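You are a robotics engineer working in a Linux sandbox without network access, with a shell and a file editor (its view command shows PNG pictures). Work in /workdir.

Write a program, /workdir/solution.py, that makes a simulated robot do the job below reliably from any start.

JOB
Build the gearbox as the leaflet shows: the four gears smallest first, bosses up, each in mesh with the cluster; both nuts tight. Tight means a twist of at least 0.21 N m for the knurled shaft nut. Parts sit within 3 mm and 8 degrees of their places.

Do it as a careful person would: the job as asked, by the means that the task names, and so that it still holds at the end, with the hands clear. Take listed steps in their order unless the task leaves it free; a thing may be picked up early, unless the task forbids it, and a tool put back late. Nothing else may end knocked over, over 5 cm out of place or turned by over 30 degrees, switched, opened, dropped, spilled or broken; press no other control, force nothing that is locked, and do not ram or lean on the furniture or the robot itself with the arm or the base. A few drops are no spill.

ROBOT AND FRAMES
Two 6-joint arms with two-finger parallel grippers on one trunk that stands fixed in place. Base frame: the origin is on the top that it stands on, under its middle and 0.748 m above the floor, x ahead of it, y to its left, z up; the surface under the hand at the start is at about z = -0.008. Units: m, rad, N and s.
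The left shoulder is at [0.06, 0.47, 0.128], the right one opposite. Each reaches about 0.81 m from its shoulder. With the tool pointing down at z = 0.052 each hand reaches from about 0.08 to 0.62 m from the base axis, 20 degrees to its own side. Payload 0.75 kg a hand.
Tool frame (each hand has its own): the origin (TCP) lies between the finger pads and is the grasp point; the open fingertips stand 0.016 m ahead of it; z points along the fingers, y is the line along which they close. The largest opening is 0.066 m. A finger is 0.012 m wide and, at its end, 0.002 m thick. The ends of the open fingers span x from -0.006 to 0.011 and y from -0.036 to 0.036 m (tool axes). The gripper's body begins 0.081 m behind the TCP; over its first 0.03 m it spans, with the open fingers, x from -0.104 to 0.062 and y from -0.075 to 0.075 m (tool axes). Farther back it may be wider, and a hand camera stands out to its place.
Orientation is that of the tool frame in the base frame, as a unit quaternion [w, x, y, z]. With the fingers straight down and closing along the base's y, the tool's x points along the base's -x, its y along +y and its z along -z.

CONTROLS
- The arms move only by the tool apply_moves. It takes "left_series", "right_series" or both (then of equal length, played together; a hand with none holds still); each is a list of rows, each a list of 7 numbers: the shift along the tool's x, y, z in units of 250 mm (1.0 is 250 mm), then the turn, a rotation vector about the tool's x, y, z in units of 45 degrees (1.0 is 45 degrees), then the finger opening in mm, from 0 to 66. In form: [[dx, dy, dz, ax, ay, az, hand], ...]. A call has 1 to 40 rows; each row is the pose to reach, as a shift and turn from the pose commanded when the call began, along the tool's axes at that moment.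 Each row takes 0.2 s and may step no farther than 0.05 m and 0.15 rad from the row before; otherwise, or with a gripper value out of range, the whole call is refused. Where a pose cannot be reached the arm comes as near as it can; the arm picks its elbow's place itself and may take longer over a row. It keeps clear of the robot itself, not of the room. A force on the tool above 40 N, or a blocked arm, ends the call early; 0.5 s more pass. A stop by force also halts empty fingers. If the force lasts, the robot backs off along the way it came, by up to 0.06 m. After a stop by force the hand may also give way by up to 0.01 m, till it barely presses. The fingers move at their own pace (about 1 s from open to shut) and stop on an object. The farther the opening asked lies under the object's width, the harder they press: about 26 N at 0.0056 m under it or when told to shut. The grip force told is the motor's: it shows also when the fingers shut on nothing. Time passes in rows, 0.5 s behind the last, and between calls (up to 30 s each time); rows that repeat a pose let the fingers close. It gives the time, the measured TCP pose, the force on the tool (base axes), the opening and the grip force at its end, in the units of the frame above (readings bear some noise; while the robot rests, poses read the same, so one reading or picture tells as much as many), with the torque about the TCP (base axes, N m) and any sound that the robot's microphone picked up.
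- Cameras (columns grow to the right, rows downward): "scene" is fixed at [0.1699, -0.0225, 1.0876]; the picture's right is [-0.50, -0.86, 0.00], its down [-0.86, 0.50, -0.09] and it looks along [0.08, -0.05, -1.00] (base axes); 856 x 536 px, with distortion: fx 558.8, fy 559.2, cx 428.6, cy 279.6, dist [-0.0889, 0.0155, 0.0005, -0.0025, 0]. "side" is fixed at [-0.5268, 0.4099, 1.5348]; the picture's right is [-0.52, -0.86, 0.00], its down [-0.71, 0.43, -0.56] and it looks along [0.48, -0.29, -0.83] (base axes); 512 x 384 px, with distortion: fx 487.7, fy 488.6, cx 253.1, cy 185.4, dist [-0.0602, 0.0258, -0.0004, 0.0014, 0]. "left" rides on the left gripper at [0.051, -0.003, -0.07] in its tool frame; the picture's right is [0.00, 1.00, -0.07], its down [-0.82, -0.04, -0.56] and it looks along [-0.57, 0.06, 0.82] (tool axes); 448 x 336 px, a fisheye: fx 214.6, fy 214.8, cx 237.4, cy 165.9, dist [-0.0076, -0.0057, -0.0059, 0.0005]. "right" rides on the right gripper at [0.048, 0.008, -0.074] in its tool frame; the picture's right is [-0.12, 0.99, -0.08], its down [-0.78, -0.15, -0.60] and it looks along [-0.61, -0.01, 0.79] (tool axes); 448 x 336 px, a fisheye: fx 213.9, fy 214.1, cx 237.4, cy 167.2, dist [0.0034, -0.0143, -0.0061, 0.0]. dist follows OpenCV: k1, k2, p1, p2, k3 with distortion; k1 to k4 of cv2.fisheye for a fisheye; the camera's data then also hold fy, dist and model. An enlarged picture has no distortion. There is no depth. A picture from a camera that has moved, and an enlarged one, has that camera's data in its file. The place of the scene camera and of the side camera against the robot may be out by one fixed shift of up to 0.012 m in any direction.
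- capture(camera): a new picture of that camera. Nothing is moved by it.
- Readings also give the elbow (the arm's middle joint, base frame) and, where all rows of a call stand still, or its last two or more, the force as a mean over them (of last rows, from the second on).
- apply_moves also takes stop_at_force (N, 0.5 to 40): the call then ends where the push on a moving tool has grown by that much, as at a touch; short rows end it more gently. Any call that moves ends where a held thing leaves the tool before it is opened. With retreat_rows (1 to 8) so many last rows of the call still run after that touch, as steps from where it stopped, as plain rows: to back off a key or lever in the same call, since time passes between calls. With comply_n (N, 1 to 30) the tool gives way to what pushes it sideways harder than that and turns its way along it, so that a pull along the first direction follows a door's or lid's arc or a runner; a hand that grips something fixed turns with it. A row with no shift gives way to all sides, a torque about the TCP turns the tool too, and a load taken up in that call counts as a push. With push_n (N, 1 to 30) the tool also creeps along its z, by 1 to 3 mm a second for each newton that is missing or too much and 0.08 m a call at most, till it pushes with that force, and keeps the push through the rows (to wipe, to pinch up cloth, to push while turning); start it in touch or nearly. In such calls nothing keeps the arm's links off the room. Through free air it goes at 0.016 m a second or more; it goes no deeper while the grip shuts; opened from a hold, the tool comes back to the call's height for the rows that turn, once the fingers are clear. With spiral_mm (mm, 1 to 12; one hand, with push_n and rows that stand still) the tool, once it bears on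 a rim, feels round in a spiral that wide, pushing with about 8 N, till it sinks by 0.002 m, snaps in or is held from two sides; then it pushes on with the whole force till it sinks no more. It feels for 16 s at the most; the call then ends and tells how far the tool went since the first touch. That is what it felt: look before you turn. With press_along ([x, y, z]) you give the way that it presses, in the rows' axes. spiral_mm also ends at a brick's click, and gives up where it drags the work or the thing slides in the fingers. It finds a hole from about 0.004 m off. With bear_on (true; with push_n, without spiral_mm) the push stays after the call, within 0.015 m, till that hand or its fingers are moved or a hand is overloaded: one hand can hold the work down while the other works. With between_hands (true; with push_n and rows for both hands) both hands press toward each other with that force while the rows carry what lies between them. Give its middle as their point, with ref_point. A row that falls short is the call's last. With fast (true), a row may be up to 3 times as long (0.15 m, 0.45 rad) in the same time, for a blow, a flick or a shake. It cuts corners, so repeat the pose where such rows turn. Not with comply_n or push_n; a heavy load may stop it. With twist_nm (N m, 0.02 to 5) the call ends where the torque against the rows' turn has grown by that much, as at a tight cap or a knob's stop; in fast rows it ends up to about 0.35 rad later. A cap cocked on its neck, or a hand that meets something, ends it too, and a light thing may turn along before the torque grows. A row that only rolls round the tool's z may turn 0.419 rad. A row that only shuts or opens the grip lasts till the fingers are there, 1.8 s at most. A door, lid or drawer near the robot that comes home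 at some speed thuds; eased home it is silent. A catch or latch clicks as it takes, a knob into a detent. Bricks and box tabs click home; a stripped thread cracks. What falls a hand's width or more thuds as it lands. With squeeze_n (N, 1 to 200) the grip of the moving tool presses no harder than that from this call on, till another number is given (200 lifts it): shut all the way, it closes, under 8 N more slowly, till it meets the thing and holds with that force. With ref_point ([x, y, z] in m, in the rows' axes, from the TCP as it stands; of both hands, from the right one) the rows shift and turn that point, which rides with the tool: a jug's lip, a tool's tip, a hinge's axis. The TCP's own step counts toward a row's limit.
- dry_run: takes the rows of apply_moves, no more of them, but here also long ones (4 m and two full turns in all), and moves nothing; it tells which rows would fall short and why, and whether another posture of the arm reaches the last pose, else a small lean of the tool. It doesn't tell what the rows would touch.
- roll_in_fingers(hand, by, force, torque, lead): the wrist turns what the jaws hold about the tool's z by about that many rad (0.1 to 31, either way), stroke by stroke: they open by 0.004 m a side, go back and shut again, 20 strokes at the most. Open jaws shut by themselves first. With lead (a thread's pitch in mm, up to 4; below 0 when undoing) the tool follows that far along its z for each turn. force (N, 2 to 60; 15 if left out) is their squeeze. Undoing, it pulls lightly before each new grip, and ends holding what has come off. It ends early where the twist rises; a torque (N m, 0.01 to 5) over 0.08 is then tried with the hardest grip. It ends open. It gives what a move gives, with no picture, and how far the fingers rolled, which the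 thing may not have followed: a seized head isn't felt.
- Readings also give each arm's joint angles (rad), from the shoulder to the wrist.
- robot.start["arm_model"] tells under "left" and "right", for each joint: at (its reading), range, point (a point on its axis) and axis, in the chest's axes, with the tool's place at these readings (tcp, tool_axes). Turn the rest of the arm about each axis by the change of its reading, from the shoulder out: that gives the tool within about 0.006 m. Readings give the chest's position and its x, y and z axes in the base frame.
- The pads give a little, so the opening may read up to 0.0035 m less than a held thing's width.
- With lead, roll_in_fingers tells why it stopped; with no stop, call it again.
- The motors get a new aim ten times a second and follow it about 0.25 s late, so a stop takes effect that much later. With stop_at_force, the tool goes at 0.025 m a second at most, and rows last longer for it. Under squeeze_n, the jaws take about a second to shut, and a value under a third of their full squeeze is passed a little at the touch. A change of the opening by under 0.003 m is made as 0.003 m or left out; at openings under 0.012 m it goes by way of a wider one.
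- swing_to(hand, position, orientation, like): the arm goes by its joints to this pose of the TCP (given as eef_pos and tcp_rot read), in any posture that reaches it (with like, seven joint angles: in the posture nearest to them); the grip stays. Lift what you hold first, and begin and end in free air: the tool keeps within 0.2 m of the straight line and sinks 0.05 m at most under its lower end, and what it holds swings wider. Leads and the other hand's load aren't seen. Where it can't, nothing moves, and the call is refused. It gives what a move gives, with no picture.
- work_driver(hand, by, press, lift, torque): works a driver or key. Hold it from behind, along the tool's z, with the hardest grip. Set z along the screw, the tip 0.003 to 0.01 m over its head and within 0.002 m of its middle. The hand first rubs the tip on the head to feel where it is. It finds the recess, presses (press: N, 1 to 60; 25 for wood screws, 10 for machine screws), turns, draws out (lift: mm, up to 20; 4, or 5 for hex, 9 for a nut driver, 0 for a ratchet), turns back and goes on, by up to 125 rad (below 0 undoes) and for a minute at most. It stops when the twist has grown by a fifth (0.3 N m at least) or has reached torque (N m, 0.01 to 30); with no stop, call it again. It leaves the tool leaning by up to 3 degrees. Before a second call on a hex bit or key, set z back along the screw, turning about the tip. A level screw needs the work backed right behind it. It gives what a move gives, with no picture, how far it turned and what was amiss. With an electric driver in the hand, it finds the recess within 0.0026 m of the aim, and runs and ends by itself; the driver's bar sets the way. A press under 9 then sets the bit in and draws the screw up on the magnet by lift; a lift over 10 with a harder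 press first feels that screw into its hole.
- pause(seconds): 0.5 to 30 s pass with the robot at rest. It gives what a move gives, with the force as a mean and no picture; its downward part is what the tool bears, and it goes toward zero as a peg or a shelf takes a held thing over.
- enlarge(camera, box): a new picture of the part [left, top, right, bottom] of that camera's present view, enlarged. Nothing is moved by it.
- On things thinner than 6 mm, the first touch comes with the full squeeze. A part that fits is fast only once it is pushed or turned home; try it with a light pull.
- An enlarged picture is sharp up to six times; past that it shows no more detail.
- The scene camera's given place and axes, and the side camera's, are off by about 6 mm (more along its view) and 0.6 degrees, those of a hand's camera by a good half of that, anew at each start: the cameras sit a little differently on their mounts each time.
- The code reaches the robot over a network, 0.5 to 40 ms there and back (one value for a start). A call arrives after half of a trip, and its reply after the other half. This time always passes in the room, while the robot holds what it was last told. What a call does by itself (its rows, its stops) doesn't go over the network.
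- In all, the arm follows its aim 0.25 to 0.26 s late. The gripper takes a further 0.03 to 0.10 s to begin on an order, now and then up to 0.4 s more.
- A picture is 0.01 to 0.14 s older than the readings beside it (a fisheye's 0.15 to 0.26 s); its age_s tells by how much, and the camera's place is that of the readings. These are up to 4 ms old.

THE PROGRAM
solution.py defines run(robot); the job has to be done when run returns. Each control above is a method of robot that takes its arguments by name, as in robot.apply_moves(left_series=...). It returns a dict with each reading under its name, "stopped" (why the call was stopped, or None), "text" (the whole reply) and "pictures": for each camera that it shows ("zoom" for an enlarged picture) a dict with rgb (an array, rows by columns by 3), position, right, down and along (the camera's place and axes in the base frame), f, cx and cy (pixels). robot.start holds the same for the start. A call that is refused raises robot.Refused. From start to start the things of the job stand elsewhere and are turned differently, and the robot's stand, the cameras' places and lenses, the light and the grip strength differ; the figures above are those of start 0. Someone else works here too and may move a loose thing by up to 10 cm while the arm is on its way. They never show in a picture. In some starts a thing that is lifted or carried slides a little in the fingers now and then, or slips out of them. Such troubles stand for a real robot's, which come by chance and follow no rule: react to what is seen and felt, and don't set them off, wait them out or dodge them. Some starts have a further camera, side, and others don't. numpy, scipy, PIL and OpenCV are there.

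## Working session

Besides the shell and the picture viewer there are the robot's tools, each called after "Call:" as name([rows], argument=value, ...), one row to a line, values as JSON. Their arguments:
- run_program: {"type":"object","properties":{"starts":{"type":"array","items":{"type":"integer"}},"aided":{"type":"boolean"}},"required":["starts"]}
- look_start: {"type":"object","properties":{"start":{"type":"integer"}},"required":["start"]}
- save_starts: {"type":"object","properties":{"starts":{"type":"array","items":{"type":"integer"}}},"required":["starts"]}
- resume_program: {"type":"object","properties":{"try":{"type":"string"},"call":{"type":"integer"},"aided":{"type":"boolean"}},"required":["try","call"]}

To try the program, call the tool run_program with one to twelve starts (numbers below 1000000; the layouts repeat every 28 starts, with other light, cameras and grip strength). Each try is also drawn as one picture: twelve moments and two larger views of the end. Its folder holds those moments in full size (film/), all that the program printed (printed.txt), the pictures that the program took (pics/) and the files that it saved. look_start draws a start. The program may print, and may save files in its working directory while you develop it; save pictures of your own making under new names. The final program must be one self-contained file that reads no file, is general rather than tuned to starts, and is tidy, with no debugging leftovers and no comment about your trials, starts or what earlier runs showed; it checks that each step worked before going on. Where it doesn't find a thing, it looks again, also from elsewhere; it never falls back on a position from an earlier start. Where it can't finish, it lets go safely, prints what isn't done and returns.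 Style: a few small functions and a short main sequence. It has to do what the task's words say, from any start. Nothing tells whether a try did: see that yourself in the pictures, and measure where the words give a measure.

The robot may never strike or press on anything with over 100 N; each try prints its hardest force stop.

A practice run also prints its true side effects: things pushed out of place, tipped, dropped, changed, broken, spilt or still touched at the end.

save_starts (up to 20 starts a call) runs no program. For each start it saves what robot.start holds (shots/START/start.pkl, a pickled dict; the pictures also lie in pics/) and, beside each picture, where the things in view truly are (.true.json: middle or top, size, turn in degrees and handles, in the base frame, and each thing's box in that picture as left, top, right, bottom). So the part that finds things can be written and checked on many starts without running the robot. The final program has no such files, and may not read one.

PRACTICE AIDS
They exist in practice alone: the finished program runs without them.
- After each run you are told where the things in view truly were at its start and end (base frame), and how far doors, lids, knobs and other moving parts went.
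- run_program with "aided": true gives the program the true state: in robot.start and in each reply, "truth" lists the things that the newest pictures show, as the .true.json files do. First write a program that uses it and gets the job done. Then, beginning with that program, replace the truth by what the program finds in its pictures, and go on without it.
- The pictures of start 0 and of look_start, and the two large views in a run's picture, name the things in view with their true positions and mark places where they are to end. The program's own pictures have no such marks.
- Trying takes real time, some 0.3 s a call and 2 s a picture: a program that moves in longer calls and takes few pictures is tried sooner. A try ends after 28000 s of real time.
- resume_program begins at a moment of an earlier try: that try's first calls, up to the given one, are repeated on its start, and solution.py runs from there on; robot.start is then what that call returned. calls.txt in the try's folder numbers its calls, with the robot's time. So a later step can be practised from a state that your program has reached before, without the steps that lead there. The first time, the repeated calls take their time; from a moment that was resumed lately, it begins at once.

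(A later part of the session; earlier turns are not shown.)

```bash
cd /workdir/dev; cat p4_plan.py
```

```text
# ---------------------------------------------------------------- the kit, and where its parts are

@dataclass(eq=False)
class Part:
    name: str
    shape: Shape
    shaft: float           # its place along the plate,
    seat: float            # the height of its seat
    holder: float = 0      # and of the holder it comes on, in nominal millimetres
    pose: np.ndarray = None
    lost_at: np.ndarray = None
    grip: object = None    # the grip that it was last held with
    tried: tuple = ()      # grips that did not get it up
    threaded: bool = False
    tight: bool = False

    def lose(self):
        self.pose, self.lost_at, self.threaded = None, self.pose, False


TRUNK_RADIUS = 0.07
PLATE_MIDDLE, PLATE_HALF = (-2, 0, 0), (120, 69, 14)


def leaflet_order():
    return [Part('bronze washer', WASHER, THIN, 22, 35), Part('spacer collar', COLLAR, THICK, 22),
            Part('gear cluster', CLUSTER, THIN, 25), Part('smallest gear', gear(37), THICK, 36),
            Part('small gear', gear(41), THICK, 54), Part('large gear', gear(45), THICK, 72),
            Part('largest gear', gear(48), THICK, 90), Part('black shim', SHIM, THICK, 108, 35),
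            Part('bridge', BRIDGE, 0, 111), Part('first nut', NUT, THICK, 123), Part('second nut', NUT, THIN, 123)]


def distances(mask, cell):
    """Signed distance from the marked cells of a map."""
    outside, inside = (cv2.distanceTransform(np.uint8(side), cv2.DIST_L2, 5) for side in (~mask, mask))
    return (outside - inside) * cell


class Kit:
    """The base plate, the parts and what else is on the bench. unit is the length of a nominal millimetre."""
    CELL = 3

    def __init__(self, bench):
        self.bench, self.parts, self.unit = bench, leaflet_order(), MM
        self.plate = self.holder = None

    def on_shaft(self, shaft, height):
        return self.plate @ frame(np.array([shaft, 0, height]) * self.unit)

    def search_bench(self, view, shape, unit, height, pitch):
        low, high = np.array(self.bench.LOW), np.array(self.bench.HIGH)
        plane = frame([*(low + high) / 2, self.bench.z + height * unit])
        yaws = [0] if shape.round else np.arange(0, np.pi, 2 * pitch / (shape.radius * MM))
        return Search(view, shape, unit, plane, (high - low) / 2 - 0.07, pitch, yaws)

    def spot_plate(self):
        finds = [(self.search_bench(self.bench.view, PLATE, unit, 0, 4 * MM).best(), unit)
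                 for unit in np.arange(0.91, 1.05, 0.03) * MM]
        sighting, unit = max(finds, key=lambda find: find[0].score)
        self.plate, growth = fit_edges([self.bench.view], LANDMARKS * unit, sighting.pose,
                                       [3 * MM, 3 * MM, 0, 0, 0, 2 * DEG, 0.02])
        self.unit = unit * growth
        log('plate', sighting.score, self.plate[:3, 3] * 1e3, heading(self.plate[:3, 0]) / DEG, self.unit)  #D

    def measure_plate(self, views):
        """Finds out which shaft is the thick one, the kit's size and the exact place of the plate."""
        ways_round = self.plate, self.plate @ frame((-4.4 * self.unit, 0, 0), UP * np.pi)
        finds = [(search_together(views, SHAFTS, unit, plate, 8 * MM, 0.6 * MM).best(), unit)
                 for plate, unit in product(ways_round, self.unit * np.arange(0.94, 1.05, 0.006))]
        sighting, unit = max(finds, key=lambda find: find[0].score)
        if sighting.score < 0.15:
            raise Setback('the shafts are not to be seen')
        self.plate, growth = fit_edges(views, LANDMARKS * unit, sighting.pose, [MM, MM, 0.1 * MM, 0, 0, DEG, 0.005])
        self.unit = unit * growth
        log('shafts', np.round(np.reshape([f[0].score for f in finds], (2, -1)).max(1) * 100), f'{unit * 1e3:.3f} {self.unit * 1e3:.3f}', self.plate[:3, 3] * 1e3, gap(sighting.pose, self.plate) * 1e3)  #D

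    def spot(self, part, views, heights, decoys=()):
        """The best match for a part in some views: not on a decoy or a sure part, and best near where it was lost."""
        finds = []
        taken = [(other.pose, other.shape, 0.8 * (other.shape.small and not other.threaded))
                 for other in self.parts if other.pose is not None]
        taken += [(self.on_shaft(THICK, 95), COLLAR, 0)] + [(decoy, part.shape, 0) for decoy in decoys]
        for view, height in product(views, heights):
            search, weight = self.search_bench(view, part.shape, self.unit, height, MM), 1 - height / 1000
            for pose, shape, doubt in taken:
                apart = search.apart(pose, shape.height)
                weight = weight * np.select([apart < 10 * MM, apart < shape.radius * self.unit], [0.8 * doubt, 0.8], 1)
            if part.lost_at is not None:
                weight = weight * np.where(search.apart(part.lost_at, 0) < 0.13, 1, 0.7)
            elif height == part.holder > 0:
                weight = weight * np.where(self.holder is None or search.apart(self.holder, 3) < 60 * MM, 1.4, 0.9)
            finds.append(search.best(weight))
        return best_of(finds)

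    def spot_parts(self):
        """Looks for all the parts in the scene picture, the big and unmistakable ones first."""
        for part in sorted(self.parts, key=lambda part: -round(part.shape.radius)):
            sighting = self.spot(part, [self.bench.view], {0, part.holder})
            part.pose = sighting.pose if sighting.score > 0.52 else None
            if part.holder and self.holder is None:
                self.holder = part.pose
            log('spot', part.name, f'{sighting.score:.2f}', sighting.pose[:3, 3] * 1e3)  #D

    def claim(self, part):
        """Any other loose part that was thought to lie where this one does has to be looked for again."""
        for other in self.parts:
            loose = other is not part and other.pose is not None and not other.threaded
            if loose and norm(gap(other.pose, part.pose)[:2]) < 15 * MM:
                other.pose = None

    def map_clutter(self):
        """Maps how far each place is from what is neither bare wood nor a part, and from big things like the leaflet.

        Bare wood is a stretch without steps in colour, seams aside, in which the hand cameras have matched the grain.
        """
        cell, every = self.CELL * MM, np.s_[::self.CELL, ::self.CELL]
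        seamless = cv2.morphologyEx(blur(self.bench.colour, 0.7), cv2.MORPH_CLOSE, np.ones((7, 7)))
        steps = cv2.morphologyEx(seamless, cv2.MORPH_GRADIENT, np.ones((5, 5))).max(2) > 0.16
        count, stretches = cv2.connectedComponents(np.uint8(distances((steps | ~self.bench.seen)[every], cell) > 7 * MM))
        matched = np.bincount(self.read_map(stretches, self.bench.wood), minlength=count)
        bare = (matched > 10 + 0.003 * np.bincount(stretches.ravel()))[stretches] & (stretches > 0)
        self.spots, clutter = self.bench.grid[every], distances(~bare, cell) < -13 * MM
        for x, y, radius, _ in self.bodies():
            clutter &= np.hypot(self.spots[..., 0] - x, self.spots[..., 1] - y) > radius + 3 * MM
        self.to_clutter = distances(clutter, cell) - 4 * MM
        cores = (self.to_clutter < -60 * MM) & (norm(self.spots - self.plate[:3, 3], axis=2) > 0.13)
        self.to_tall = np.maximum(distances(cores, cell) - 85 * MM, self.to_clutter)
        self.to_tall = np.minimum(self.to_tall, norm(self.spots[..., :2], axis=2) - TRUNK_RADIUS)

    def bodies(self, without=None):
        """Rows of x, y, radius and top for the shafts and the parts."""
        posts = [(self.on_shaft(shaft, 0), 8, STUD_TOP) for shaft in (THIN, THICK)]
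        posts += [(part.pose, part.shape.radius, part.shape.height) for part in self.parts
                  if part.pose is not None and part is not without]
        return np.array([(*pose[:2, 3], radius * self.unit, pose[2, 3] + height * self.unit)
                         for pose, radius, height in posts])

    def read_map(self, values, points):
        cells = np.round((points[..., :2] - self.bench.LOW) / (self.CELL * MM)).astype(int)
        return values[tuple(np.moveaxis(np.clip(cells, 0, np.array(values.shape) - 1), -1, 0))]

    def to_plate(self, points):
        return (abs(apply(inv(self.plate), points) / self.unit - PLATE_MIDDLE) - PLATE_HALF).max(-1).min() * self.unit

    def crowding(self, points, bodies):
        """A cost for points of the hand that come near known bodies, low clutter or tall things."""
        beside = norm(points[:, None, :2] - bodies[:, :2], axis=2) - bodies[:, 2]
        known = np.maximum(beside, points[:, None, 2] - bodies[:, 3]).min()
        plate, height = self.to_plate(points), points[:, 2] - self.bench.z
        low = np.clip(6 * MM - np.maximum(self.read_map(self.to_clutter, points), height - 55 * MM), 0, 12 * MM).mean()
        tall = (self.read_map(self.to_tall, points) + 0.2 * height).min()
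        return (3 * max(0, 15 * MM - known) + 4 * max(0, 8 * MM - plate) + 4 * low + max(0, 15 * MM - tall) / 2) / MM


# ---------------------------------------------------------------- choosing an arm and a grip

LEANS = [(tilt * DEG, 0) for tilt in range(-30, 31, 10)]
SKEWED_LEANS = [(tilt * DEG, skew * DEG) for tilt, skew in product((-30, 0, 30), (-40, -25, 25, 40))]
HOVER = 45 * MM
RELAY_COST = 25


def hand_points(opening):
    """Corners of the fingers, the rail, its bracket, the camera and the motor, in the tool frame."""
    fingers = [(x, side * (opening / MM / 2 + y), 16 - 97 * t) for t in np.linspace(0, 1, 7) for side in (-1, 1)
               for x in (-2 - 22 * t, 8 + 35 * t) for y in (0, 2 + 40 * t)]
    rail = product((-35, 0, 35), range(-80, 81, 20), [-81])
    bracket = product((-104, -80, -56), (-25, 0, 25), [-81])
    camera = product((35, 50, 65), (-18, 0, 18), [-60])
    motor = product((-35, 45), (-40, -20, 0, 20, 40), (-105, -130))
    return np.array([*fingers, *rail, *bracket, *camera, *motor]) * MM


@dataclass
class Grip:
    """How an arm holds a part: the angles of pointing_down, the skew of the pads to flat sides, and the awkwardness."""
    arm: Arm
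    tilt: float
    skew: float
    yaw: float = 0.0
    cost: float = np.inf

    def tool(self, kit, shape, pose):
        """A nut is held on the axis of the wrist, anything else in the middle of the pads or at their lower corner."""
        yaw = self.yaw if shape.round else self.yaw + wrap(heading(pose[:3, 0]) + self.skew - self.yaw, np.pi)
        across = 0.7 * MM if shape is NUT else np.interp(self.tilt / DEG, (-20, 0, 20), (0.5, 2.5, 5.5)) * MM
        standing = frame(pose[:3, 3], np.cross(UP, pose[:3, 2]))
        return standing @ pointing_down(UP * shape.tips * kit.unit, yaw, self.tilt) @ frame((-across, 0, -FINGERTIP))

    def opening(self, kit, shape):
        return WIDE_OPEN if self.skew else shape.width * kit.unit + 14 * MM


def easiest(grips):
    return sorted((grip for grip in grips if grip.cost < np.inf), key=lambda grip: grip.cost)


def best_grip(kit, hold, part, pose, rise, bodies):
    """A hold, turned to the yaw at which it best takes a part at a pose and can also raise it from there."""
    arm, grips = hold.arm, []
    bearing = heading(pose[:3, 3] - arm.shoulder)
    aligned = heading(pose[:3, 0]) + hold.skew
    yaws = bearing + np.arange(-135, 136, 15) * DEG if part.shape.round else (aligned, aligned + np.pi)
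    hand = hand_points(hold.opening(kit, part.shape))
    for grip in (replace(hold, yaw=yaw) for yaw in yaws):
        tool, roll = grip.tool(kit, part.shape, pose), abs(wrap(grip.yaw - bearing))
        stretch = max(arm.stretch(tool), arm.stretch(raised(tool, rise)))
        if stretch < 0.985 and roll < 155 * DEG:
            strain = 20 * abs(grip.tilt) + 100 * abs(grip.skew) + 2 * roll
            strain += np.interp(stretch, (0.92, 0.955, 0.985), (0, 5, 28))
            failures = sum(old.arm is arm and abs(wrap(old.yaw - grip.yaw)) < 25 * DEG for old in part.tried)
            grip.cost = kit.crowding(apply(tool, hand), bodies) + strain + 8 * failures * (pose is part.pose)
            grips.append(grip)
    for (margin, risk), grip in product(((13 * MM, 0), (3 * MM, 40)), easiest(grips)):
        if arm.clears_itself(grip.tool(kit, part.shape, pose), margin):
            return replace(grip, cost=grip.cost + risk)
    return replace(hold, cost=np.inf)


def bench_grip(kit, hold, part, pose):
    return best_grip(kit, hold, part, pose, HOVER + 10 * MM, kit.bodies(part))


def lowest_hold(part):
    """How far down its shaft a part can be carried before the stud meets the palm, in nominal millimetres."""
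    return max(part.seat, STUD_TOP - 89 - part.shape.tips)


def shaft_grip(kit, hold, part):
    if hold.skew or hold.tilt < 0 or hold.tilt and part.shape is NUT:
        return replace(hold, cost=np.inf)
    other_shafts = kit.bodies()[:2][[part.shaft != THIN, part.shaft != THICK]]
    rise = (STUD_TOP + 15 - lowest_hold(part)) * kit.unit
    return best_grip(kit, hold, part, kit.on_shaft(part.shaft, lowest_hold(part)), rise, other_shafts)


def free_spots(kit, part, arm):
    """Bare places on the bench that have room for a part, and how much room."""
    spots, bodies = kit.spots[::7, ::7].reshape(-1, 3), kit.bodies(part)
    room = np.minimum(kit.read_map(kit.to_clutter, spots),
                      (norm(spots[:, None, :2] - bodies[:, :2], axis=2) - bodies[:, 2]).min(1))
    room -= part.shape.radius * kit.unit
    usable = (room > 5 * MM) & (abs(spots[:, 0] - 0.27) < 0.2) & (norm(spots[:, :2], axis=1) > 0.15)
    usable &= norm((abs(spots) - abs(arm.shoulder))[:, :2], axis=1) > NEAR_FOOT + 10 * MM
    return spots[usable], room[usable]


def relays(kit, part, takes, mounts):
    """Plans in which a part is set down and gripped anew, by the same hand or by the other."""
    spots, room = free_spots(kit, part, takes[0].arm)
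    tightness = np.maximum(0, 25 - room / MM)
    reach = np.max([norm(spots - grips[0].arm.shoulder, axis=1) for grips in (takes, mounts)], axis=0)
    for index in np.argsort(np.maximum(reach, 0.45) + 4 * MM * tightness)[:25]:
        spot = frame(spots[index], UP * heading(kit.plate[:3, 0]))
        onward = min(bench_grip(kit, mount, part, spot).cost + mount.cost for mount in mounts)
        for take in takes[:5]:
            leave = bench_grip(kit, take, part, spot)
            yield take.cost + leave.cost + tightness[index] + RELAY_COST + onward, take, leave, spot


def plan(kit, arms, part):
    """The grip to take a part with, the grip to deliver it with, and a spot if it has to be set down on the way."""
    holds = [Grip(arm, *lean) for arm, lean in product(arms, LEANS if part.shape.round else LEANS + SKEWED_LEANS)]
    takes = [bench_grip(kit, hold, part, part.pose) for hold in holds]
    mounts = [shaft_grip(kit, hold, part) for hold in holds]
    plans = [(take.cost + mount.cost, take, mount, None) for take, mount in zip(takes, mounts)]
    if easiest(takes) and easiest(mounts) and min(entry[0] for entry in plans) > RELAY_COST:
        plans += relays(kit, part, easiest(takes), easiest(mounts))
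    cost, take, deliver, spot = min(plans, key=lambda entry: entry[0])
    log('plan', part.name, f'{cost:.0f} ({take.cost:.0f} {deliver.cost:.0f})', take.arm.side, np.array([take.tilt, take.skew, take.yaw, deliver.yaw]) / DEG, None if spot is None else spot[:2, 3] * 1e3)  #D
    if cost == np.inf:
        raise Setback('it is out of reach')
    return take, deliver, spot


def way_aside(kit, part):
    """The grip, the part and a near, free spot at which a held part can be set down."""
    arm = part.grip.arm
    spots, room = free_spots(kit, part, arm)
    way = norm(spots - arm.pose[:3, 3], axis=1) + norm(spots - arm.shoulder, axis=1)
    poses = [frame(spot, UP * yaw_of(arm.pose)) for spot in spots[np.argsort(way - 4 * np.minimum(room, 25 * MM))[:25]]]
    return min(((bench_grip(kit, part.grip, part, pose), part, pose) for pose in poses), key=lambda way: way[0].cost)
```

```bash
cd /workdir/dev; cat p5_job.py
```

```text
# ---------------------------------------------------------------- looking with the hands

SEATED = 2.5 * MM
LOOKOUTS = [(0.17, 0.08), (0.13, 0.25), (0.40, 0.10), (0.40, 0.32), (0.30, 0.50), (0.19, 0.63)]


def look_round(arm, place, radius):
    """Views of a place from three sides, taken high over it."""
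    bearing, views = heading(place - arm.shoulder), []
    arm.opening = WIDE_OPEN
    for turn, tilt in ((-60, 10), (0, 0), (70, 10)):
        yaw = bearing + turn * DEG
        arm.travel(arm.lifted(pointing_down(place - 25 * MM * level_way(yaw), yaw, tilt * DEG)))
        views.append(arm.close_up(place, radius))
    return views


def look_out(kit, arm):
    """Views of the bench on an arm's own side."""
    views = []
    for x, y in LOOKOUTS:
        place = np.array([x, y * arm.outward, kit.bench.z])
        arm.travel(arm.lifted(pointing_down(place + UP * 0.22, heading(place - arm.shoulder), -10 * DEG)))
        views.append(arm.close_up(place, 0.17))
    return views


def examine(kit, arm, shape, sighting):
    """The pose of a part, at some height along the line of a sighting and at some slant; None if it is not there."""
    lid = frame(UP * shape.height * kit.unit)
    top = sighting.pose @ lid
    highest = 130 if norm(gap(kit.plate, top)[:2]) < 0.1 else 45
    tops = [meet_level(sighting.eye, top[:3, 3] - sighting.eye, kit.bench.z + (shape.height + rise) * kit.unit)
            for rise in range(0, highest, 5)]
    views = look_round(arm, tops[len(tops) // 2], (shape.radius + 15 + highest / 3) * kit.unit)
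    slants = [np.zeros(3)] + [level_way(way * DEG) * slant * DEG for slant in (12, 24) for way in range(0, 360, 45)]
    yaws = heading(top[:3, 0]) + (np.zeros(1) if shape.round else np.arange(-6, 7, 2) * DEG)
    best = best_of(search_together(views, shape, kit.unit, frame(place, slant) @ inv(lid), 6 * MM, 0.9 * MM, yaws)
                   .best(1 - 0.2 * norm(slant)) for place, slant in product(tops, slants))
    fitted, _ = fit_edges(views, apply(inv(lid), shape.edges(kit.unit)), best.pose @ lid,
                          [2 * MM, 2 * MM, 3 * MM, 5 * DEG, 5 * DEG, 2 * DEG, 0])
    best.pose = fitted @ inv(lid)
    log('  examine', f'{best.score:.2f}', best.pose[:3, 3] * 1e3, best.pose[:2, 2] / DEG, [shot(f'examine{i}', v, apply(best.pose, shape.edges(kit.unit))) for i, v in enumerate(views)])  #D
    if best.pose[2, 3] < kit.bench.z + 3.5 * MM:
        best.pose = frame([*best.pose[:2, 3], kit.bench.z], UP * heading(best.pose[:3, 0]))
    return best.pose if best.score > 0.47 and not mistaken(kit, views, shape, best.pose) else None


def mistaken(kit, views, shape, pose):
    """Whether another kind of part, on the bench or its holder, explains better what was taken for a small one."""
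    eye, top, fits = views[0].pose[:3, 3], apply(pose, UP * shape.height * kit.unit), [(0.45, shape)]
    if not shape.small or kit.to_plate(top * [1, 1, 0] + UP * kit.bench.z) < 0:
        return False
    for rival, height in {(part.shape, height) for part in kit.parts for height in (0, part.holder)}:
        place = meet_level(eye, top - eye, kit.bench.z + (height + rival.height) * kit.unit)
        if abs(place[2] - top[2]) < 6 * MM:
            plane = frame(place - UP * rival.height * kit.unit)
            fits.append((search_together(views, rival.plain(), kit.unit, plane, 3 * MM, 0.4 * MM).best().score, rival))
    log('  rivals', [f'{s.radius}:{x:.2f}' for x, s in fits[1:]])  #D
    return max(fits, key=lambda fit: fit[0])[1] is not shape


def find(kit, arms, part):
    """Looks for a part whose place is not known: with the scene camera, then with each hand."""
    for arm in arms:
        arm.park()
    kit.bench.photograph()
    kit.map_clutter()
    decoys = []
    for scout in (None, *arms):
        views = look_out(kit, scout) if scout else [kit.bench.view]
        for _ in range(3):
            sighting = kit.spot(part, views, (0, 20, 35) if scout else (0, 35, 70, 105), decoys)
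            log('  candidate', f'{sighting.score:.2f}', sighting.pose[:3, 3] * 1e3)  #D
            if sighting.score < 0.28:
                break
            part.pose = examine(kit, nearest(arms, sighting.pose[:3, 3]), part.shape, sighting)
            if part.pose is not None:
                return kit.claim(part)
            decoys.append(sighting.pose)
    raise Setback('it is nowhere to be seen')


def inspect(kit, arm, part):
    """Measures the place of a part under the hand."""
    view = arm.close_up(apply(part.pose, UP * part.shape.height / 2 * kit.unit), part.shape.radius * kit.unit + 15 * MM)
    shape = part.shape.plain().seen_from(view, part.pose, kit.unit)
    yaws = [0] if shape.round else np.arange(-20, 21, 2) * DEG
    sighting = Search(view, shape, kit.unit, part.pose, 15 * MM, 0.5 * MM, yaws).best()
    edges = shape.edges(kit.unit)
    fitted, _ = fit_edges([view], edges, sighting.pose, [MM, MM, 0, 0, 0, 2 * DEG, 0])
    log('  inspect', f'{sighting.score:.2f}', gap(part.pose, fitted)[:2] * 1e3, shot('inspect', view, apply(fitted, edges)))  #D
    if sighting.score < 0.44 or mistaken(kit, [view], part.shape, fitted):
        part.lose()
        raise Setback('it is not where it was seen')
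    part.pose = fitted


def behind_fingers(arm, view, points):
    """Which points the fingers hide in a hand's view."""
    eye, points = apply(inv(arm.pose), view.pose[:3, 3]), apply(inv(arm.pose), points)
    hidden = np.zeros(len(points), bool)
    for side, depth in product((-1, 1), (0, 3 * MM, 6 * MM, 15 * MM, 30 * MM)):
        share = (side * (arm.width / 2 + depth) - eye[1]) / (points[:, 1] - eye[1] + 1e-9)
        x, _, z = (eye + share[:, None] * (points - eye)).T
        back = FINGERTIP + MM - z
        hidden |= (0 < share) & (share < 1.05) & (back > max(0, 2 * depth - 12 * MM)) & (abs(x - 3 * MM) < 6 * MM + back / 4)
    return hidden


def sense_grip(kit, grip, part):
    """The pose of the held part in the tool frame."""
    arm, shape, upright = grip.arm, part.shape.plain(), frame(turn=UP * grip.yaw)
    feel(kit, arm, part.shape)
    meant = arm.pose @ inv(grip.tool(kit, part.shape, upright)) @ upright
    view = arm.close_up(apply(meant, UP * (shape.height * 0.7 - 2) * kit.unit), (shape.radius + 9) * kit.unit)
    shape, pivot = shape.seen_from(view, meant, kit.unit), frame(UP * (shape.height - 4) * kit.unit)
    sway = 12 if part.shape in (CLUSTER, BRIDGE) else 0
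    sighting = best_of(Search(view, shape, kit.unit, meant @ pivot @ frame(UP * slide * MM, (0, lean * DEG, 0)) @ inv(pivot),
                              np.array([9, 3]) * MM, (0.6 if sway else 0.35) * MM).best(1 - abs(slide) / 150)
                       for slide in np.arange(-9, 5, 3 if sway else 1.5) for lean in np.arange(-sway, sway + 1, 1.5))
    edges = shape.edges(kit.unit)
    edges = edges[~behind_fingers(arm, view, apply(sighting.pose, edges[:, 0]))]
    fitted, _ = fit_edges([view], apply(inv(pivot), edges), sighting.pose @ pivot,
                          [2 * MM, 1 * MM, 2 * MM, sway / 24 * DEG, sway / 4 * DEG, 2 * DEG, 0])
    pose = fitted @ inv(pivot)
    log('  held', f'{sighting.score:.2f} w {(arm.width - shape.width * kit.unit) * 1e3:.1f}', (untwist(inv(meant) @ pose) * [1e3, 1e3, 1e3, 57.3, 57.3, 57.3])[:5 if sway else 3], shot('held', view, apply(pose, edges)))  #D
    if sighting.score < 0.3:
        raise Setback('it sits askew in the fingers')
    return inv(arm.pose) @ pose @ frame(turn=UP * -untwist(inv(meant) @ pose)[5] * shape.round)


def sense_plate(kit, arm, view, screen=None, radius=0.0):
    """By how much the plate seems shifted to an arm in its present posture; a held disc may screen a part of it."""
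    top = kit.on_shaft(0, STUD_TOP)
    edges = apply(kit.plate, LANDMARKS * kit.unit)
    edges, eye = edges[~behind_fingers(arm, view, edges[:, 0])], view.pose[:3, 3]
    if screen is not None:
        edges = edges[norm(meet_level(eye, edges[:, 0] - eye, screen[2]) - screen, axis=1) > radius]
    edges = apply(inv(top), edges)
    fitted, _ = fit_edges([view], edges, top, [0.4 * MM, 0.4 * MM, 0.4 * MM, 0.1 * DEG, 0.1 * DEG, 0.1 * DEG, 0])
    log('  plate', gap(top, fitted)[:3] * 1e3, shot('plate', view, apply(fitted, edges)))  #D
    return fitted @ inv(top)


def sense_seat(kit, part):
    """Looks for a part along its shaft from the side, and notes its pose. Tells whether it sits on its seat."""
    grip, arm, seat = part.grip, part.grip.arm, kit.on_shaft(part.shaft, part.seat)
    back = level_way(grip.yaw) * (55 - 70 * np.sin(grip.tilt)) * MM
    arm.opening = WIDE_OPEN
    arm.travel(arm.lifted(pointing_down(seat[:3, 3] - back, grip.yaw, grip.tilt)))
    shift = sense_plate(kit, arm, arm.picture())
    view = arm.close_up(kit.on_shaft(part.shaft, (part.seat + STUD_TOP) / 2)[:3, 3], 70 * MM)
    view.pose = inv(shift) @ view.pose
    shape = part.shape.plain().seen_from(view, seat, kit.unit)
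    sighting = best_of(Search(view, shape, kit.unit, raised(seat, rise * kit.unit), 4 * MM, 0.6 * MM).best(1 - rise / 400)
                       for rise in np.arange(0, STUD_TOP + 3 - part.seat, 3))
    top = apply(seat, UP * shape.height * kit.unit)
    ray = apply(sighting.pose, UP * shape.height * kit.unit) - sighting.eye
    miss = sighting.eye + ray * norm((top - sighting.eye)[:2]) / norm(ray[:2]) - top
    log('  seat', f'{sighting.score:.2f}', miss * 1e3, shot('seat', view, apply(sighting.pose, shape.edges(kit.unit))))  #D
    part.pose = raised(seat, miss[2])
    if sighting.score < 0.25 or part.shape is SHIM and boss_is_bare(kit, view, seat):
        part.lose()
        raise Setback('it is not on its shaft')
    return norm(miss) < SEATED * (1.6 if part.shape in (WASHER, COLLAR, NUT) else 1)


def boss_is_bare(kit, view, seat):
    """Whether the inner edge of the coloured ring shows on the gear under a seat."""
    log('  bare', Search(view, Shape([loop(0, 13.1)], 14, 0), kit.unit, seat, 2 * MM, 0.5 * MM).best().score)  #D
    return Search(view, Shape([loop(0, 13.1)], 14, 0), kit.unit, seat, 2 * MM, 0.5 * MM).best().score > 0.5


# ---------------------------------------------------------------- handling

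def feel(kit, arm, shape):
    if abs(arm.width - shape.width * kit.unit + 1.3 * MM) > 2.7 * MM:
        raise Setback('it is not between the fingers')


def take_hold(kit, grip, part):
    arm, shape = grip.arm, part.shape
    tool = grip.tool(kit, shape, part.pose)
    tool = raised(tool, max(0, kit.bench.z - 3 * MM - apply(tool, (0, 0, FINGERTIP))[2]))
    arm.grip(grip.opening(kit, shape))
    clearance = (shape.height - shape.tips + 6) * kit.unit
    arm.descend(frame((part.pose[:3, 2] - UP) * clearance) @ arm.above(tool, clearance), 1.7 * MM)
    if shape.tips < 0:
        arm.move(tool, stride=0.006, touching=True)
    else:
        arm.descend(tool, 1.7 * MM)
    log('  at grip', gap(arm.pose, tool)[:3] * 1e3)  #D
    arm.grip(0)
    if shape is NUT and not grip.tilt and arm.width > shape.width * kit.unit - 1.8 * MM:
        arm.grip(grip.opening(kit, shape))  # caught by two ridges, it would turn in the fingers
        arm.roll(np.pi / 8)
        arm.grip(0)
    if not (grip.skew and arm.holding):
        feel(kit, arm, shape)


def let_go(kit, arm):
    """Opens the fingers a little and draws the hand up, clear of the studs where it is near them."""
    arm.grip(min(max(arm.width, 20 * MM) + 12 * MM, WIDE_OPEN) if arm.opening == 0 else arm.opening)
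    arm.hanging = 0
    to_top = gap(arm.pose, kit.on_shaft(0, STUD_TOP + 35))
    arm.move(arm.above(arm.pose, max(to_top[2], 5 * MM) if norm(to_top[:2]) < 60 * MM else HOVER), stride=0.02)


def pick_up(kit, grip, part):
    arm, part.grip, part.tried = grip.arm, grip, (*part.tried, grip)
    arm.opening = WIDE_OPEN
    arm.travel(arm.above(grip.tool(kit, part.shape, part.pose), HOVER))
    inspect(kit, arm, part)
    take_hold(kit, grip, part)
    part.pose, part.tried, arm.hanging = None, (), max(0, part.shape.tips) * kit.unit
    arm.move(arm.above(arm.pose, HOVER))


def set_down(kit, grip, part, spot):
    arm, tool = grip.arm, grip.tool(kit, part.shape, spot)
    tool = raised(tool, max(0, -part.shape.tips) * kit.unit)
    arm.travel(raised(tool, HOVER))
    arm.descend(raised(tool, 14 * MM), 3 * MM)
    arm.move(raised(tool, -2 * MM), stride=0.005, touching=True)
    part.pose = frame(spot[:3, 3], UP * yaw_of(tool))
    let_go(kit, arm)


def sink(arm, held, seat, goal, shape):
    """Lowers the held part along its shaft to a height over its seat. Tells whether it got there.

    Where it catches it is lifted a little and turned by part of a tooth, and, unless it is teeth that catch, jiggled.
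    """
    def at(height, aside=(0, 0, 0)):
        return frame(aside + UP * height) @ seat @ inv(held)

    catches, meshing = 0, shape.loops is BOSS
    while catches < 14:
        height = (inv(seat) @ arm.pose @ held)[2, 3]
        if height < goal + (2.2 if meshing or shape is NUT else 2.2 + min(catches, 3)) * MM:
            return True
        aim = max(goal, height - 15 * MM) - 3 * MM
        arm.move(at(aim), stride=0.006, touching=True)
        offset = gap(seat, arm.pose @ held)[:3]
        log('  sink', f'{aim * 1e3:.0f}', offset * 1e3, '' if offset[2] < aim + 8 * MM else 'caught')  #D
        if offset[2] < max(goal + 2.2 * MM, (height + aim) / 2):
            seat = frame(np.r_[offset[:2] * max(0, 1 - 1.5 * MM / norm(offset[:2])), 0]) @ seat
            continue
        catches, height = catches + 1, offset[2]
        if meshing:
            seat = seat @ frame(turn=UP * (0.38 if catches % 3 else -0.62) * 2 * np.pi / shape.teeth[1])
        star = [level_way(catches + corner * 6 * np.pi / 7) * (1.5 + (catches - 1) % 3) * MM for corner in range(7)]
        asides = [np.zeros(3)] + (star + [np.zeros(3)] if height > 9 * MM or not meshing else [])
        arm.move(at(height + 6 * MM), *(at(max(goal - 3 * MM, height - 6 * MM), aside) for aside in asides),
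                 stride=0.003, touching=True)
        log('  hop', gap(seat, arm.pose @ held)[:3] * 1e3)  #D
    return False


def slide_down(kit, part, held, seat):
    """Takes a part that is held on or over its shaft as far down as the hand can follow, and lets it go."""
    arm = part.grip.arm
    lowest = THREAD_TOP if part.shape is NUT else lowest_hold(part) + (6 if part.shape is SHIM else 0)
    if not sink(arm, held, seat, (lowest - part.seat) * kit.unit, part.shape):
        raise Setback('it catches on its shaft')
    if part.shape is NUT:
        arm.roll(STROKE / 2 - max(0, arm.rolled), 0.25, twist_nm=0.15)
    let_go(kit, arm)


def thread_on(kit, grip, part):
    arm, tool = grip.arm, grip.tool(kit, part.shape, kit.on_shaft(part.shaft, STUD_TOP))
    arm.travel(raised(tool, 20 * MM))
    part.grip, part.threaded = grip, True
    held = sense_grip(kit, grip, part)
    shift = sense_plate(kit, arm, arm.picture(), apply(arm.pose @ held, UP * 5 * MM), (part.shape.radius + 4) * kit.unit)
    top = frame((shift @ kit.on_shaft(part.shaft, STUD_TOP))[:3, 3], UP * yaw_of(tool))
    arm.descend(raised(top, 6 * MM) @ inv(held), 0.9 * MM, held[:3, 3])
    slide_down(kit, part, held, raised(top, (part.seat - STUD_TOP) * kit.unit))


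def reseat(kit, part):
    """Grips a part that stands too high on its shaft and takes it farther down."""
    arm, tool = part.grip.arm, part.grip.tool(kit, part.shape, kit.on_shaft(part.shaft, STUD_TOP))
    if gap(part.pose, kit.on_shaft(part.shaft, lowest_hold(part)))[2] > SEATED:
        raise Setback('it is off its seat, and too low to be gripped')
    arm.travel(raised(tool, 15 * MM))
    take_hold(kit, part.grip, part)
    standing = frame(part.pose[:3, 3], UP * yaw_of(tool))
    seat = frame(kit.on_shaft(part.shaft, part.seat)[:3, 3], UP * yaw_of(tool))
    slide_down(kit, part, inv(arm.pose) @ standing, seat)


STROKE = 4.4
TIGHT = 0.27


def pinch_axis(kit, arm, tips, width, roll, squeeze):
    """Closes the fingers round a place on a shaft's axis, with the last joint at a given angle."""
    def centred():
        return pointing_down(tips[:3, 3], yaw_of(arm.pose)) @ frame((-0.7 * MM, 0, -FINGERTIP))

    arm.grip(width * kit.unit + 18 * MM)
    for rolled in (False, True, True, True):
        if norm(gap(arm.pose, centred())[:3] * [1, 1, 0.7]) > (1.6 if rolled else 4) * MM:
            arm.move(centred(), stride=0.01)
        if not rolled:
            arm.roll(roll - arm.rolled)
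    log('  pinch', gap(arm.pose, centred())[:3] * 1e3)  #D
    arm.grip(0, squeeze)


def over_shaft(kit, arms, part):
    top = kit.on_shaft(part.shaft, STUD_TOP + 35)[:3, 3]
    arm = nearest(arms, top)
    arm.travel(pointing_down(top, heading(top - arm.shoulder)))
    return arm


def centre_shim(kit, arms, part):
    """The boss under the shim is hardly wider than it, so gripping the boss from two sides centres the shim."""
    arm = over_shaft(kit, arms, part)
    for roll in (-0.8, 0.8):
        pinch_axis(kit, arm, kit.on_shaft(part.shaft, part.seat - 4), SHIM.width, roll, 10)
    let_go(kit, arm)


def screw_down(kit, arms, part):
    """Runs a nut down with a light grip; where it stalls, turns it slowly with the hardest grip until it is tight."""
    arm, tips, stalled = over_shaft(kit, arms, part), kit.on_shaft(part.shaft, part.seat + 6), False
    for _ in range(18):
        pinch_axis(kit, arm, tips, NUT.width, -0.6 if stalled else -STROKE / 2, 200 if stalled else 15)
        feel(kit, arm, NUT)
        if stalled and all('torque' in arm.roll(angle, 0.03, twist_nm=TIGHT) for angle in (1.0, 0.6)):
            part.tight = True
            break
        stalled = not stalled and bool(arm.roll(STROKE, 0.25, twist_nm=0.15))
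        log('  stroke', f'{arm.rolled:.1f} w {arm.width * 1e3:.1f}', gap(tips, arm.pose)[:2] * 1e3)  #D
    log('  tight', f'{arm.rolled:.2f} w {arm.width * 1e3:.1f}', gap(tips, arm.pose)[:2] * 1e3, arm.robot.last[arm.side + '_ft_torque'], arm.robot.last[arm.side + '_finger_force'])  #D
    let_go(kit, arm)


# ---------------------------------------------------------------- the job

def advance(kit, arms, part):
    """Takes the next step with a part. Tells whether it is seen to be in its place."""
    if part.threaded:
        if sense_seat(kit, part) and (part.tight or part.shape is not NUT):
            return True
        if part.shape is NUT:
            screw_down(kit, arms, part)
        elif part.shape is SHIM:
            centre_shim(kit, arms, part)
        else:
            reseat(kit, part)
    elif part.pose is None:
        find(kit, arms, part)
    else:
        take, deliver, spot = plan(kit, arms, part)
        pick_up(kit, take, part)
        if spot is None:
            thread_on(kit, deliver, part)
        else:
            set_down(kit, deliver, part, spot)
    return False


def free_hand(kit, arm, part):
    """After a setback: lets a part go where it rests or is threaded, and otherwise sets it down on a free spot."""
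    arm.grip(0)
    lifted = part.pose is None
    well_on = part.threaded and gap(arm.pose, kit.on_shaft(part.shaft, STUD_TOP + part.shape.tips))[2] > 0
    if arm.holding and lifted and not well_on:
        part.threaded = False
        set_down(kit, *way_aside(kit, part))
        return
    if not part.threaded:
        part.pose, part.lost_at = None, frame([*arm.pose[:2, 3], kit.bench.z])
    let_go(kit, arm)


def mount(kit, arms, part):
    """Takes steps with a part until it is in its place, and starts afresh from where it is after each setback."""
    setbacks = []
    for step in range(25):
        try:
            for arm in arms:
                if arm.opening == 0:
                    free_hand(kit, arm, part)
            if step > 20 or len(setbacks) > 7:
                break
            if advance(kit, arms, part):
                return
        except (Setback, kit.bench.robot.Refused) as setback:
            setbacks.append(str(setback))
            log('SETBACK', str(setback)[:70], [arm.pose[:3, 3] * 1e3 for arm in arms if not arm.parked])  #D
    raise Setback(': '.join([f'the {part.name} could not be put in its place', *setbacks[-1:]]))


def survey(bench, arms):
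    """Calibrates the arms and finds the plate and the parts."""
    for arm in arms:
        arm.park()
    bench.photograph()
    calibrate(bench, arms)
    kit = Kit(bench)
    kit.spot_plate()
    kit.measure_plate(look_round(nearest(arms, kit.plate[:3, 3]), kit.on_shaft(0, 70)[:3, 3], 0.1))
    kit.spot_parts()
    kit.map_clutter()
    return kit


def run(robot):
    robot = Rec(robot)  #D
    bench = Bench(robot)
    arms = left, right = Arm(robot, 'left', bench), Arm(robot, 'right', bench)
    left.other, right.other = right, left
    missing = [part.name for part in leaflet_order()]
    try:
        kit = survey(bench, arms)
        for part in kit.parts:
            checkpoint(part.name, kit, arms)  #D
            mount(kit, arms, part)
            missing.remove(part.name)
        print('The gearbox is built.')
    except (Setback, robot.Refused) as setback:
        print(f'Stopped: {setback}. Not done: {", ".join(missing)}.')
    for arm in arms * 3:
        with suppress(Setback, robot.Refused):
            arm.park()
    log('END', missing, robot.clock, __import__('resource').getrusage(0).ru_maxrss // 1024, 'MB'); robot.capture(camera='scene')  #D
```

```bash
cd /workdir; grep -n "plan first nut" runs/025_start39/log.txt | head; awk '/plan first nut/{f=1} f' runs/025_start39/log.txt | cut -c1-220 | head -60; echo ------; awk '/plan first nut/{f=1} f' runs/025_start48/log.txt | cut -c1-220 | head -50
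```

```text
213:[408] plan first nut 64 (35 3) right [-10.    0.  161.2 -28.4] [ 321. -611.]
218:[415] plan first nut 68 (33 4) left [ -10.     0.  -206.3  -85. ] [ 90. 124.]
225:[426] plan first nut 69 (40 3) right [-10.    0.  161.4 -28.4] [ 321. -611.]
228:[430] plan first nut 70 (38 7) right [-20.    0.  131.4 -28.4] [ 321. -611.]
231:[431] plan first nut 73 (38 4) left [ -10.     0.  -161.2  -85. ] [ 90. 124.]
234:[435] plan first nut 74 (74 0) right [  0.    0.  191.4  72.1] None
237:[439] plan first nut 77 (71 6) left [   0.     0.  -221.2  -75. ] None
243:[448] plan first nut 80 (44 4) left [ -10.     0.  -191.2  -85. ] [ 90. 124.]
[408] plan first nut 64 (35 3) right [-10.    0.  161.2 -28.4] [ 321. -611.]
[413]   inspect 0.60 [-2.1  0.8] 
[413]   rivals ['50:0.21', '43:0.21', '13.8:0.61', '39:0.21', '51:0.01', '13.5:0.26', '47:0.21']
[415]    .. apply_moves {'right hand out of reach, approached as far as the arm can': "row 3 (row 3: the arm would meet the robot's body; short by 0.005 m and 0.0 rad)"}
[415] SETBACK a pose is out of reach [array([87.7, 12.8, 35.3])]
[415] plan first nut 68 (33 4) left [ -10.     0.  -206.3  -85. ] [ 90. 124.]
[421]   inspect 0.65 [ 0.4 -1.6] 
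[421]   rivals ['50:0.21', '43:0.21', '13.8:0.66', '39:0.21', '51:0.03', '13.5:0.29', '47:0.21']
[423]    descend 0 [-2.   1.  -0.7]
[425]    descend 1 [-0.3 -1.6  0.4]
[426]    .. apply_moves {'left hand out of reach, approached as far as the arm can': "row 1 (row 1: the arm would meet the robot's body; short by 0.008 m and 0.0 rad)"}
[426] SETBACK a pose is out of reach [array([87.5, 13.2, 28.5])]
[426] plan first nut 69 (40 3) right [-10.    0.  161.4 -28.4] [ 321. -611.]
[430]    .. apply_moves {'right hand out of reach, approached as far as the arm can': "row 8 (row 8: the arm would meet the robot's body; short by 0.025 m and 0.0 rad)"}
[430] SETBACK a pose is out of reach [array([91.3,  8.1, 78.8])]
[430] plan first nut 70 (38 7) right [-20.    0.  131.4 -28.4] [ 321. -611.]
[431]    .. apply_moves {'right hand out of reach, approached as far as the arm can': "row 18 (row 18: the arm would meet the robot's body; short by 0.017 m and 0.0 rad)"}
[431] SETBACK a pose is out of reach [array([87.1, 12.7, 73.2])]
[431] plan first nut 73 (38 4) left [ -10.     0.  -161.2  -85. ] [ 90. 124.]
[435]    .. apply_moves {'left hand out of reach, approached as far as the arm can': "row 3 (row 3: the arm would meet the robot's body; short by 0.004 m and 0.0 rad)"}
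[435] SETBACK a pose is out of reach [array([ 90. ,   7.6, 155.5])]
[435] plan first nut 74 (74 0) right [  0.    0.  191.4  72.1] None
[439]    .. apply_moves {'right hand out of reach, approached as far as the arm can': "row 10 (row 10: the arm would meet the robot's body; short by 0.015 m and 0.0 rad)"}
[439] SETBACK a pose is out of reach [array([ 90.1,   8.8, 100. ])]
[439] plan first nut 77 (71 6) left [   0.     0.  -221.2  -75. ] None
[445]   inspect 0.59 [0.1 0.2] 
[445]   rivals ['50:0.22', '43:0.22', '13.8:0.62', '39:0.22', '51:0.05', '13.5:0.25', '47:0.22']
[447]    descend 0 [ 0.5  0.7 -2.4]
[448]    .. apply_moves {'left hand out of reach, approached as far as the arm can': "row 1 (row 1: the arm would meet the robot's body; short by 0.005 m and 0.0 rad)"}
[448] SETBACK a pose is out of reach [array([90. , 10.7, 26.4])]
[448] plan first nut 80 (44 4) left [ -10.     0.  -191.2  -85. ] [ 90. 124.]
[449]    .. apply_moves {'left hand out of reach, approached as far as the arm can': "row 14 (row 14: the arm would meet the robot's body; short by 0.003 m and 0.035 rad)"}
[449] SETBACK a pose is out of reach [array([ 87.5,  10.8, 179.1])]
[451] END ['first nut', 'second nut'] 834.2 454 MB
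------
[395] plan first nut 18 (18 0) right [  0.    0.  178.5  56.9] None
[400]   inspect 0.64 [-1.8 -0.1] 
[400]   rivals ['13.8:0.61', '39:0.23', '13.5:0.28', '51:0.00', '47:0.23', '43:0.23', '50:0.23']
[402]    descend 0 [-1.3 -1.  -0.2]
[403]    descend 0 [-1.   0.5 -0.5]
[403]   at grip [-1.   0.4 -0.5]
[406]    .. apply_moves {'right hand out of reach, approached as far as the arm can': "row 1 (row 1: the arm would meet the robot's body; short by 0.0 m and 0.122 rad)"}
[408]    .. apply_moves {'right hand out of reach, approached as far as the arm can': "row 1 (row 1: the arm would meet the robot's body; short by 0.026 m and 0.035 rad)"}
[408] SETBACK a pose is out of reach [array([ 69. , -66.6,  12.5])]
[410]    .. apply_moves {'right hand out of reach, approached as far as the arm can': "row 1 (row 1: the arm would meet the robot's body; short by 0.047 m and 0.035 rad)"}
[410] SETBACK a pose is out of reach [array([ 69. , -66.6,  12.5])]
[412]    .. apply_moves {'right hand out of reach, approached as far as the arm can': "row 1 (row 1: the arm would meet the robot's body; short by 0.047 m and 0.035 rad)"}
[412] SETBACK a pose is out of reach [array([ 69. , -66.6,  12.5])]
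[414]    .. apply_moves {'right hand out of reach, approached as far as the arm can': "row 1 (row 1: the arm would meet the robot's body; short by 0.047 m and 0.035 rad)"}
[414] SETBACK a pose is out of reach [array([ 69. , -66.6,  12.5])]
[416]    .. apply_moves {'right hand out of reach, approached as far as the arm can': "row 1 (row 1: the arm would meet the robot's body; short by 0.046 m and 0.035 rad)"}
[416] SETBACK a pose is out of reach [array([ 69. , -66.6,  12.5])]
[418]    .. apply_moves {'right hand out of reach, approached as far as the arm can': "row 1 (row 1: the arm would meet the robot's body; short by 0.047 m and 0.035 rad)"}
[418] SETBACK a pose is out of reach [array([ 69. , -66.6,  12.5])]
[420]    .. apply_moves {'right hand out of reach, approached as far as the arm can': "row 1 (row 1: the arm would meet the robot's body; short by 0.044 m and 0.035 rad)"}
[420] SETBACK a pose is out of reach [array([ 69. , -66.6,  12.5])]
[422]    .. apply_moves {'right hand out of reach, approached as far as the arm can': "row 1 (row 1: the arm would meet the robot's body; short by 0.047 m and 0.035 rad)"}
[422] SETBACK a pose is out of reach [array([ 69. , -66.6,  12.5])]
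[424]    .. apply_moves {'right hand out of reach, approached as far as the arm can': "row 1 (row 1: the arm would meet the robot's body; short by 0.046 m and 0.035 rad)"}
[424] SETBACK a pose is out of reach [array([ 69. , -66.6,  12.5])]
[426]    .. apply_moves {'right hand out of reach, approached as far as the arm can': "row 1 (row 1: the arm would meet the robot's body; short by 0.047 m and 0.035 rad)"}
[426] SETBACK a pose is out of reach [array([ 69. , -66.6,  12.5])]
[428]    .. apply_moves {'right hand out of reach, approached as far as the arm can': "row 1 (row 1: the arm would meet the robot's body; short by 0.046 m and 0.035 rad)"}
[428] SETBACK a pose is out of reach [array([ 69. , -66.6,  12.5])]
[430]    .. apply_moves {'right hand out of reach, approached as far as the arm can': "row 1 (row 1: the arm would meet the robot's body; short by 0.048 m and 0.035 rad)"}
[430] SETBACK a pose is out of reach [array([ 69. , -66.6,  12.5])]
[432]    .. apply_moves {'right hand out of reach, approached as far as the arm can': "row 1 (row 1: the arm would meet the robot's body; short by 0.047 m and 0.035 rad)"}
[432] SETBACK a pose is out of reach [array([ 69. , -66.6,  12.5])]
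[434]    .. apply_moves {'right hand out of reach, approached as far as the arm can': "row 1 (row 1: the arm would meet the robot's body; short by 0.045 m and 0.035 rad)"}
[434] SETBACK a pose is out of reach [array([ 69. , -66.6,  12.5])]
[436]    .. apply_moves {'right hand out of reach, approached as far as the arm can': "row 1 (row 1: the arm would meet the robot's body; short by 0.046 m and 0.035 rad)"}
[436] SETBACK a pose is out of reach [array([ 69. , -66.6,  12.5])]
[438]    .. apply_moves {'right hand out of reach, approached as far as the arm can': "row 1 (row 1: the arm would meet the robot's body; short by 0.047 m and 0.035 rad)"}
[438] SETBACK a pose is out of reach [array([ 69. , -66.6,  12.5])]
[440]    .. apply_moves {'right hand out of reach, approached as far as the arm can': "row 1 (row 1: the arm would meet the robot's body; short by 0.046 m and 0.035 rad)"}
[440] SETBACK a pose is out of reach [array([ 69. , -66.6,  12.5])]
[442]    .. apply_moves {'right hand out of reach, approached as far as the arm can': "row 1 (row 1: the arm would meet the robot's body; short by 0.046 m and 0.035 rad)"}
[442] SETBACK a pose is out of reach [array([ 69. , -66.6,  12.5])]
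[444]    .. apply_moves {'right hand out of reach, approached as far as the arm can': "row 1 (row 1: the arm would meet the robot's body; short by 0.047 m and 0.035 rad)"}
[444] SETBACK a pose is out of reach [array([ 69. , -66.6,  12.5])]
[446]    .. apply_moves {'right hand out of reach, approached as far as the arm can': "row 1 (row 1: the arm would meet the robot's body; short by 0.046 m and 0.035 rad)"}
[446] SETBACK a pose is out of reach [array([ 69. , -66.6,  12.5])]
[448]    .. apply_moves {'right hand out of reach, approached as far as the arm can': "row 1 (row 1: the arm would meet the robot's body; short by 0.047 m and 0.035 rad)"}
[448] SETBACK a pose is out of reach [array([ 69. , -66.6,  12.5])]
[450]    .. apply_moves {'right hand out of reach, approached as far as the arm can': "row 1 (row 1: the arm would meet the robot's body; short by 0.047 m and 0.035 rad)"}
```

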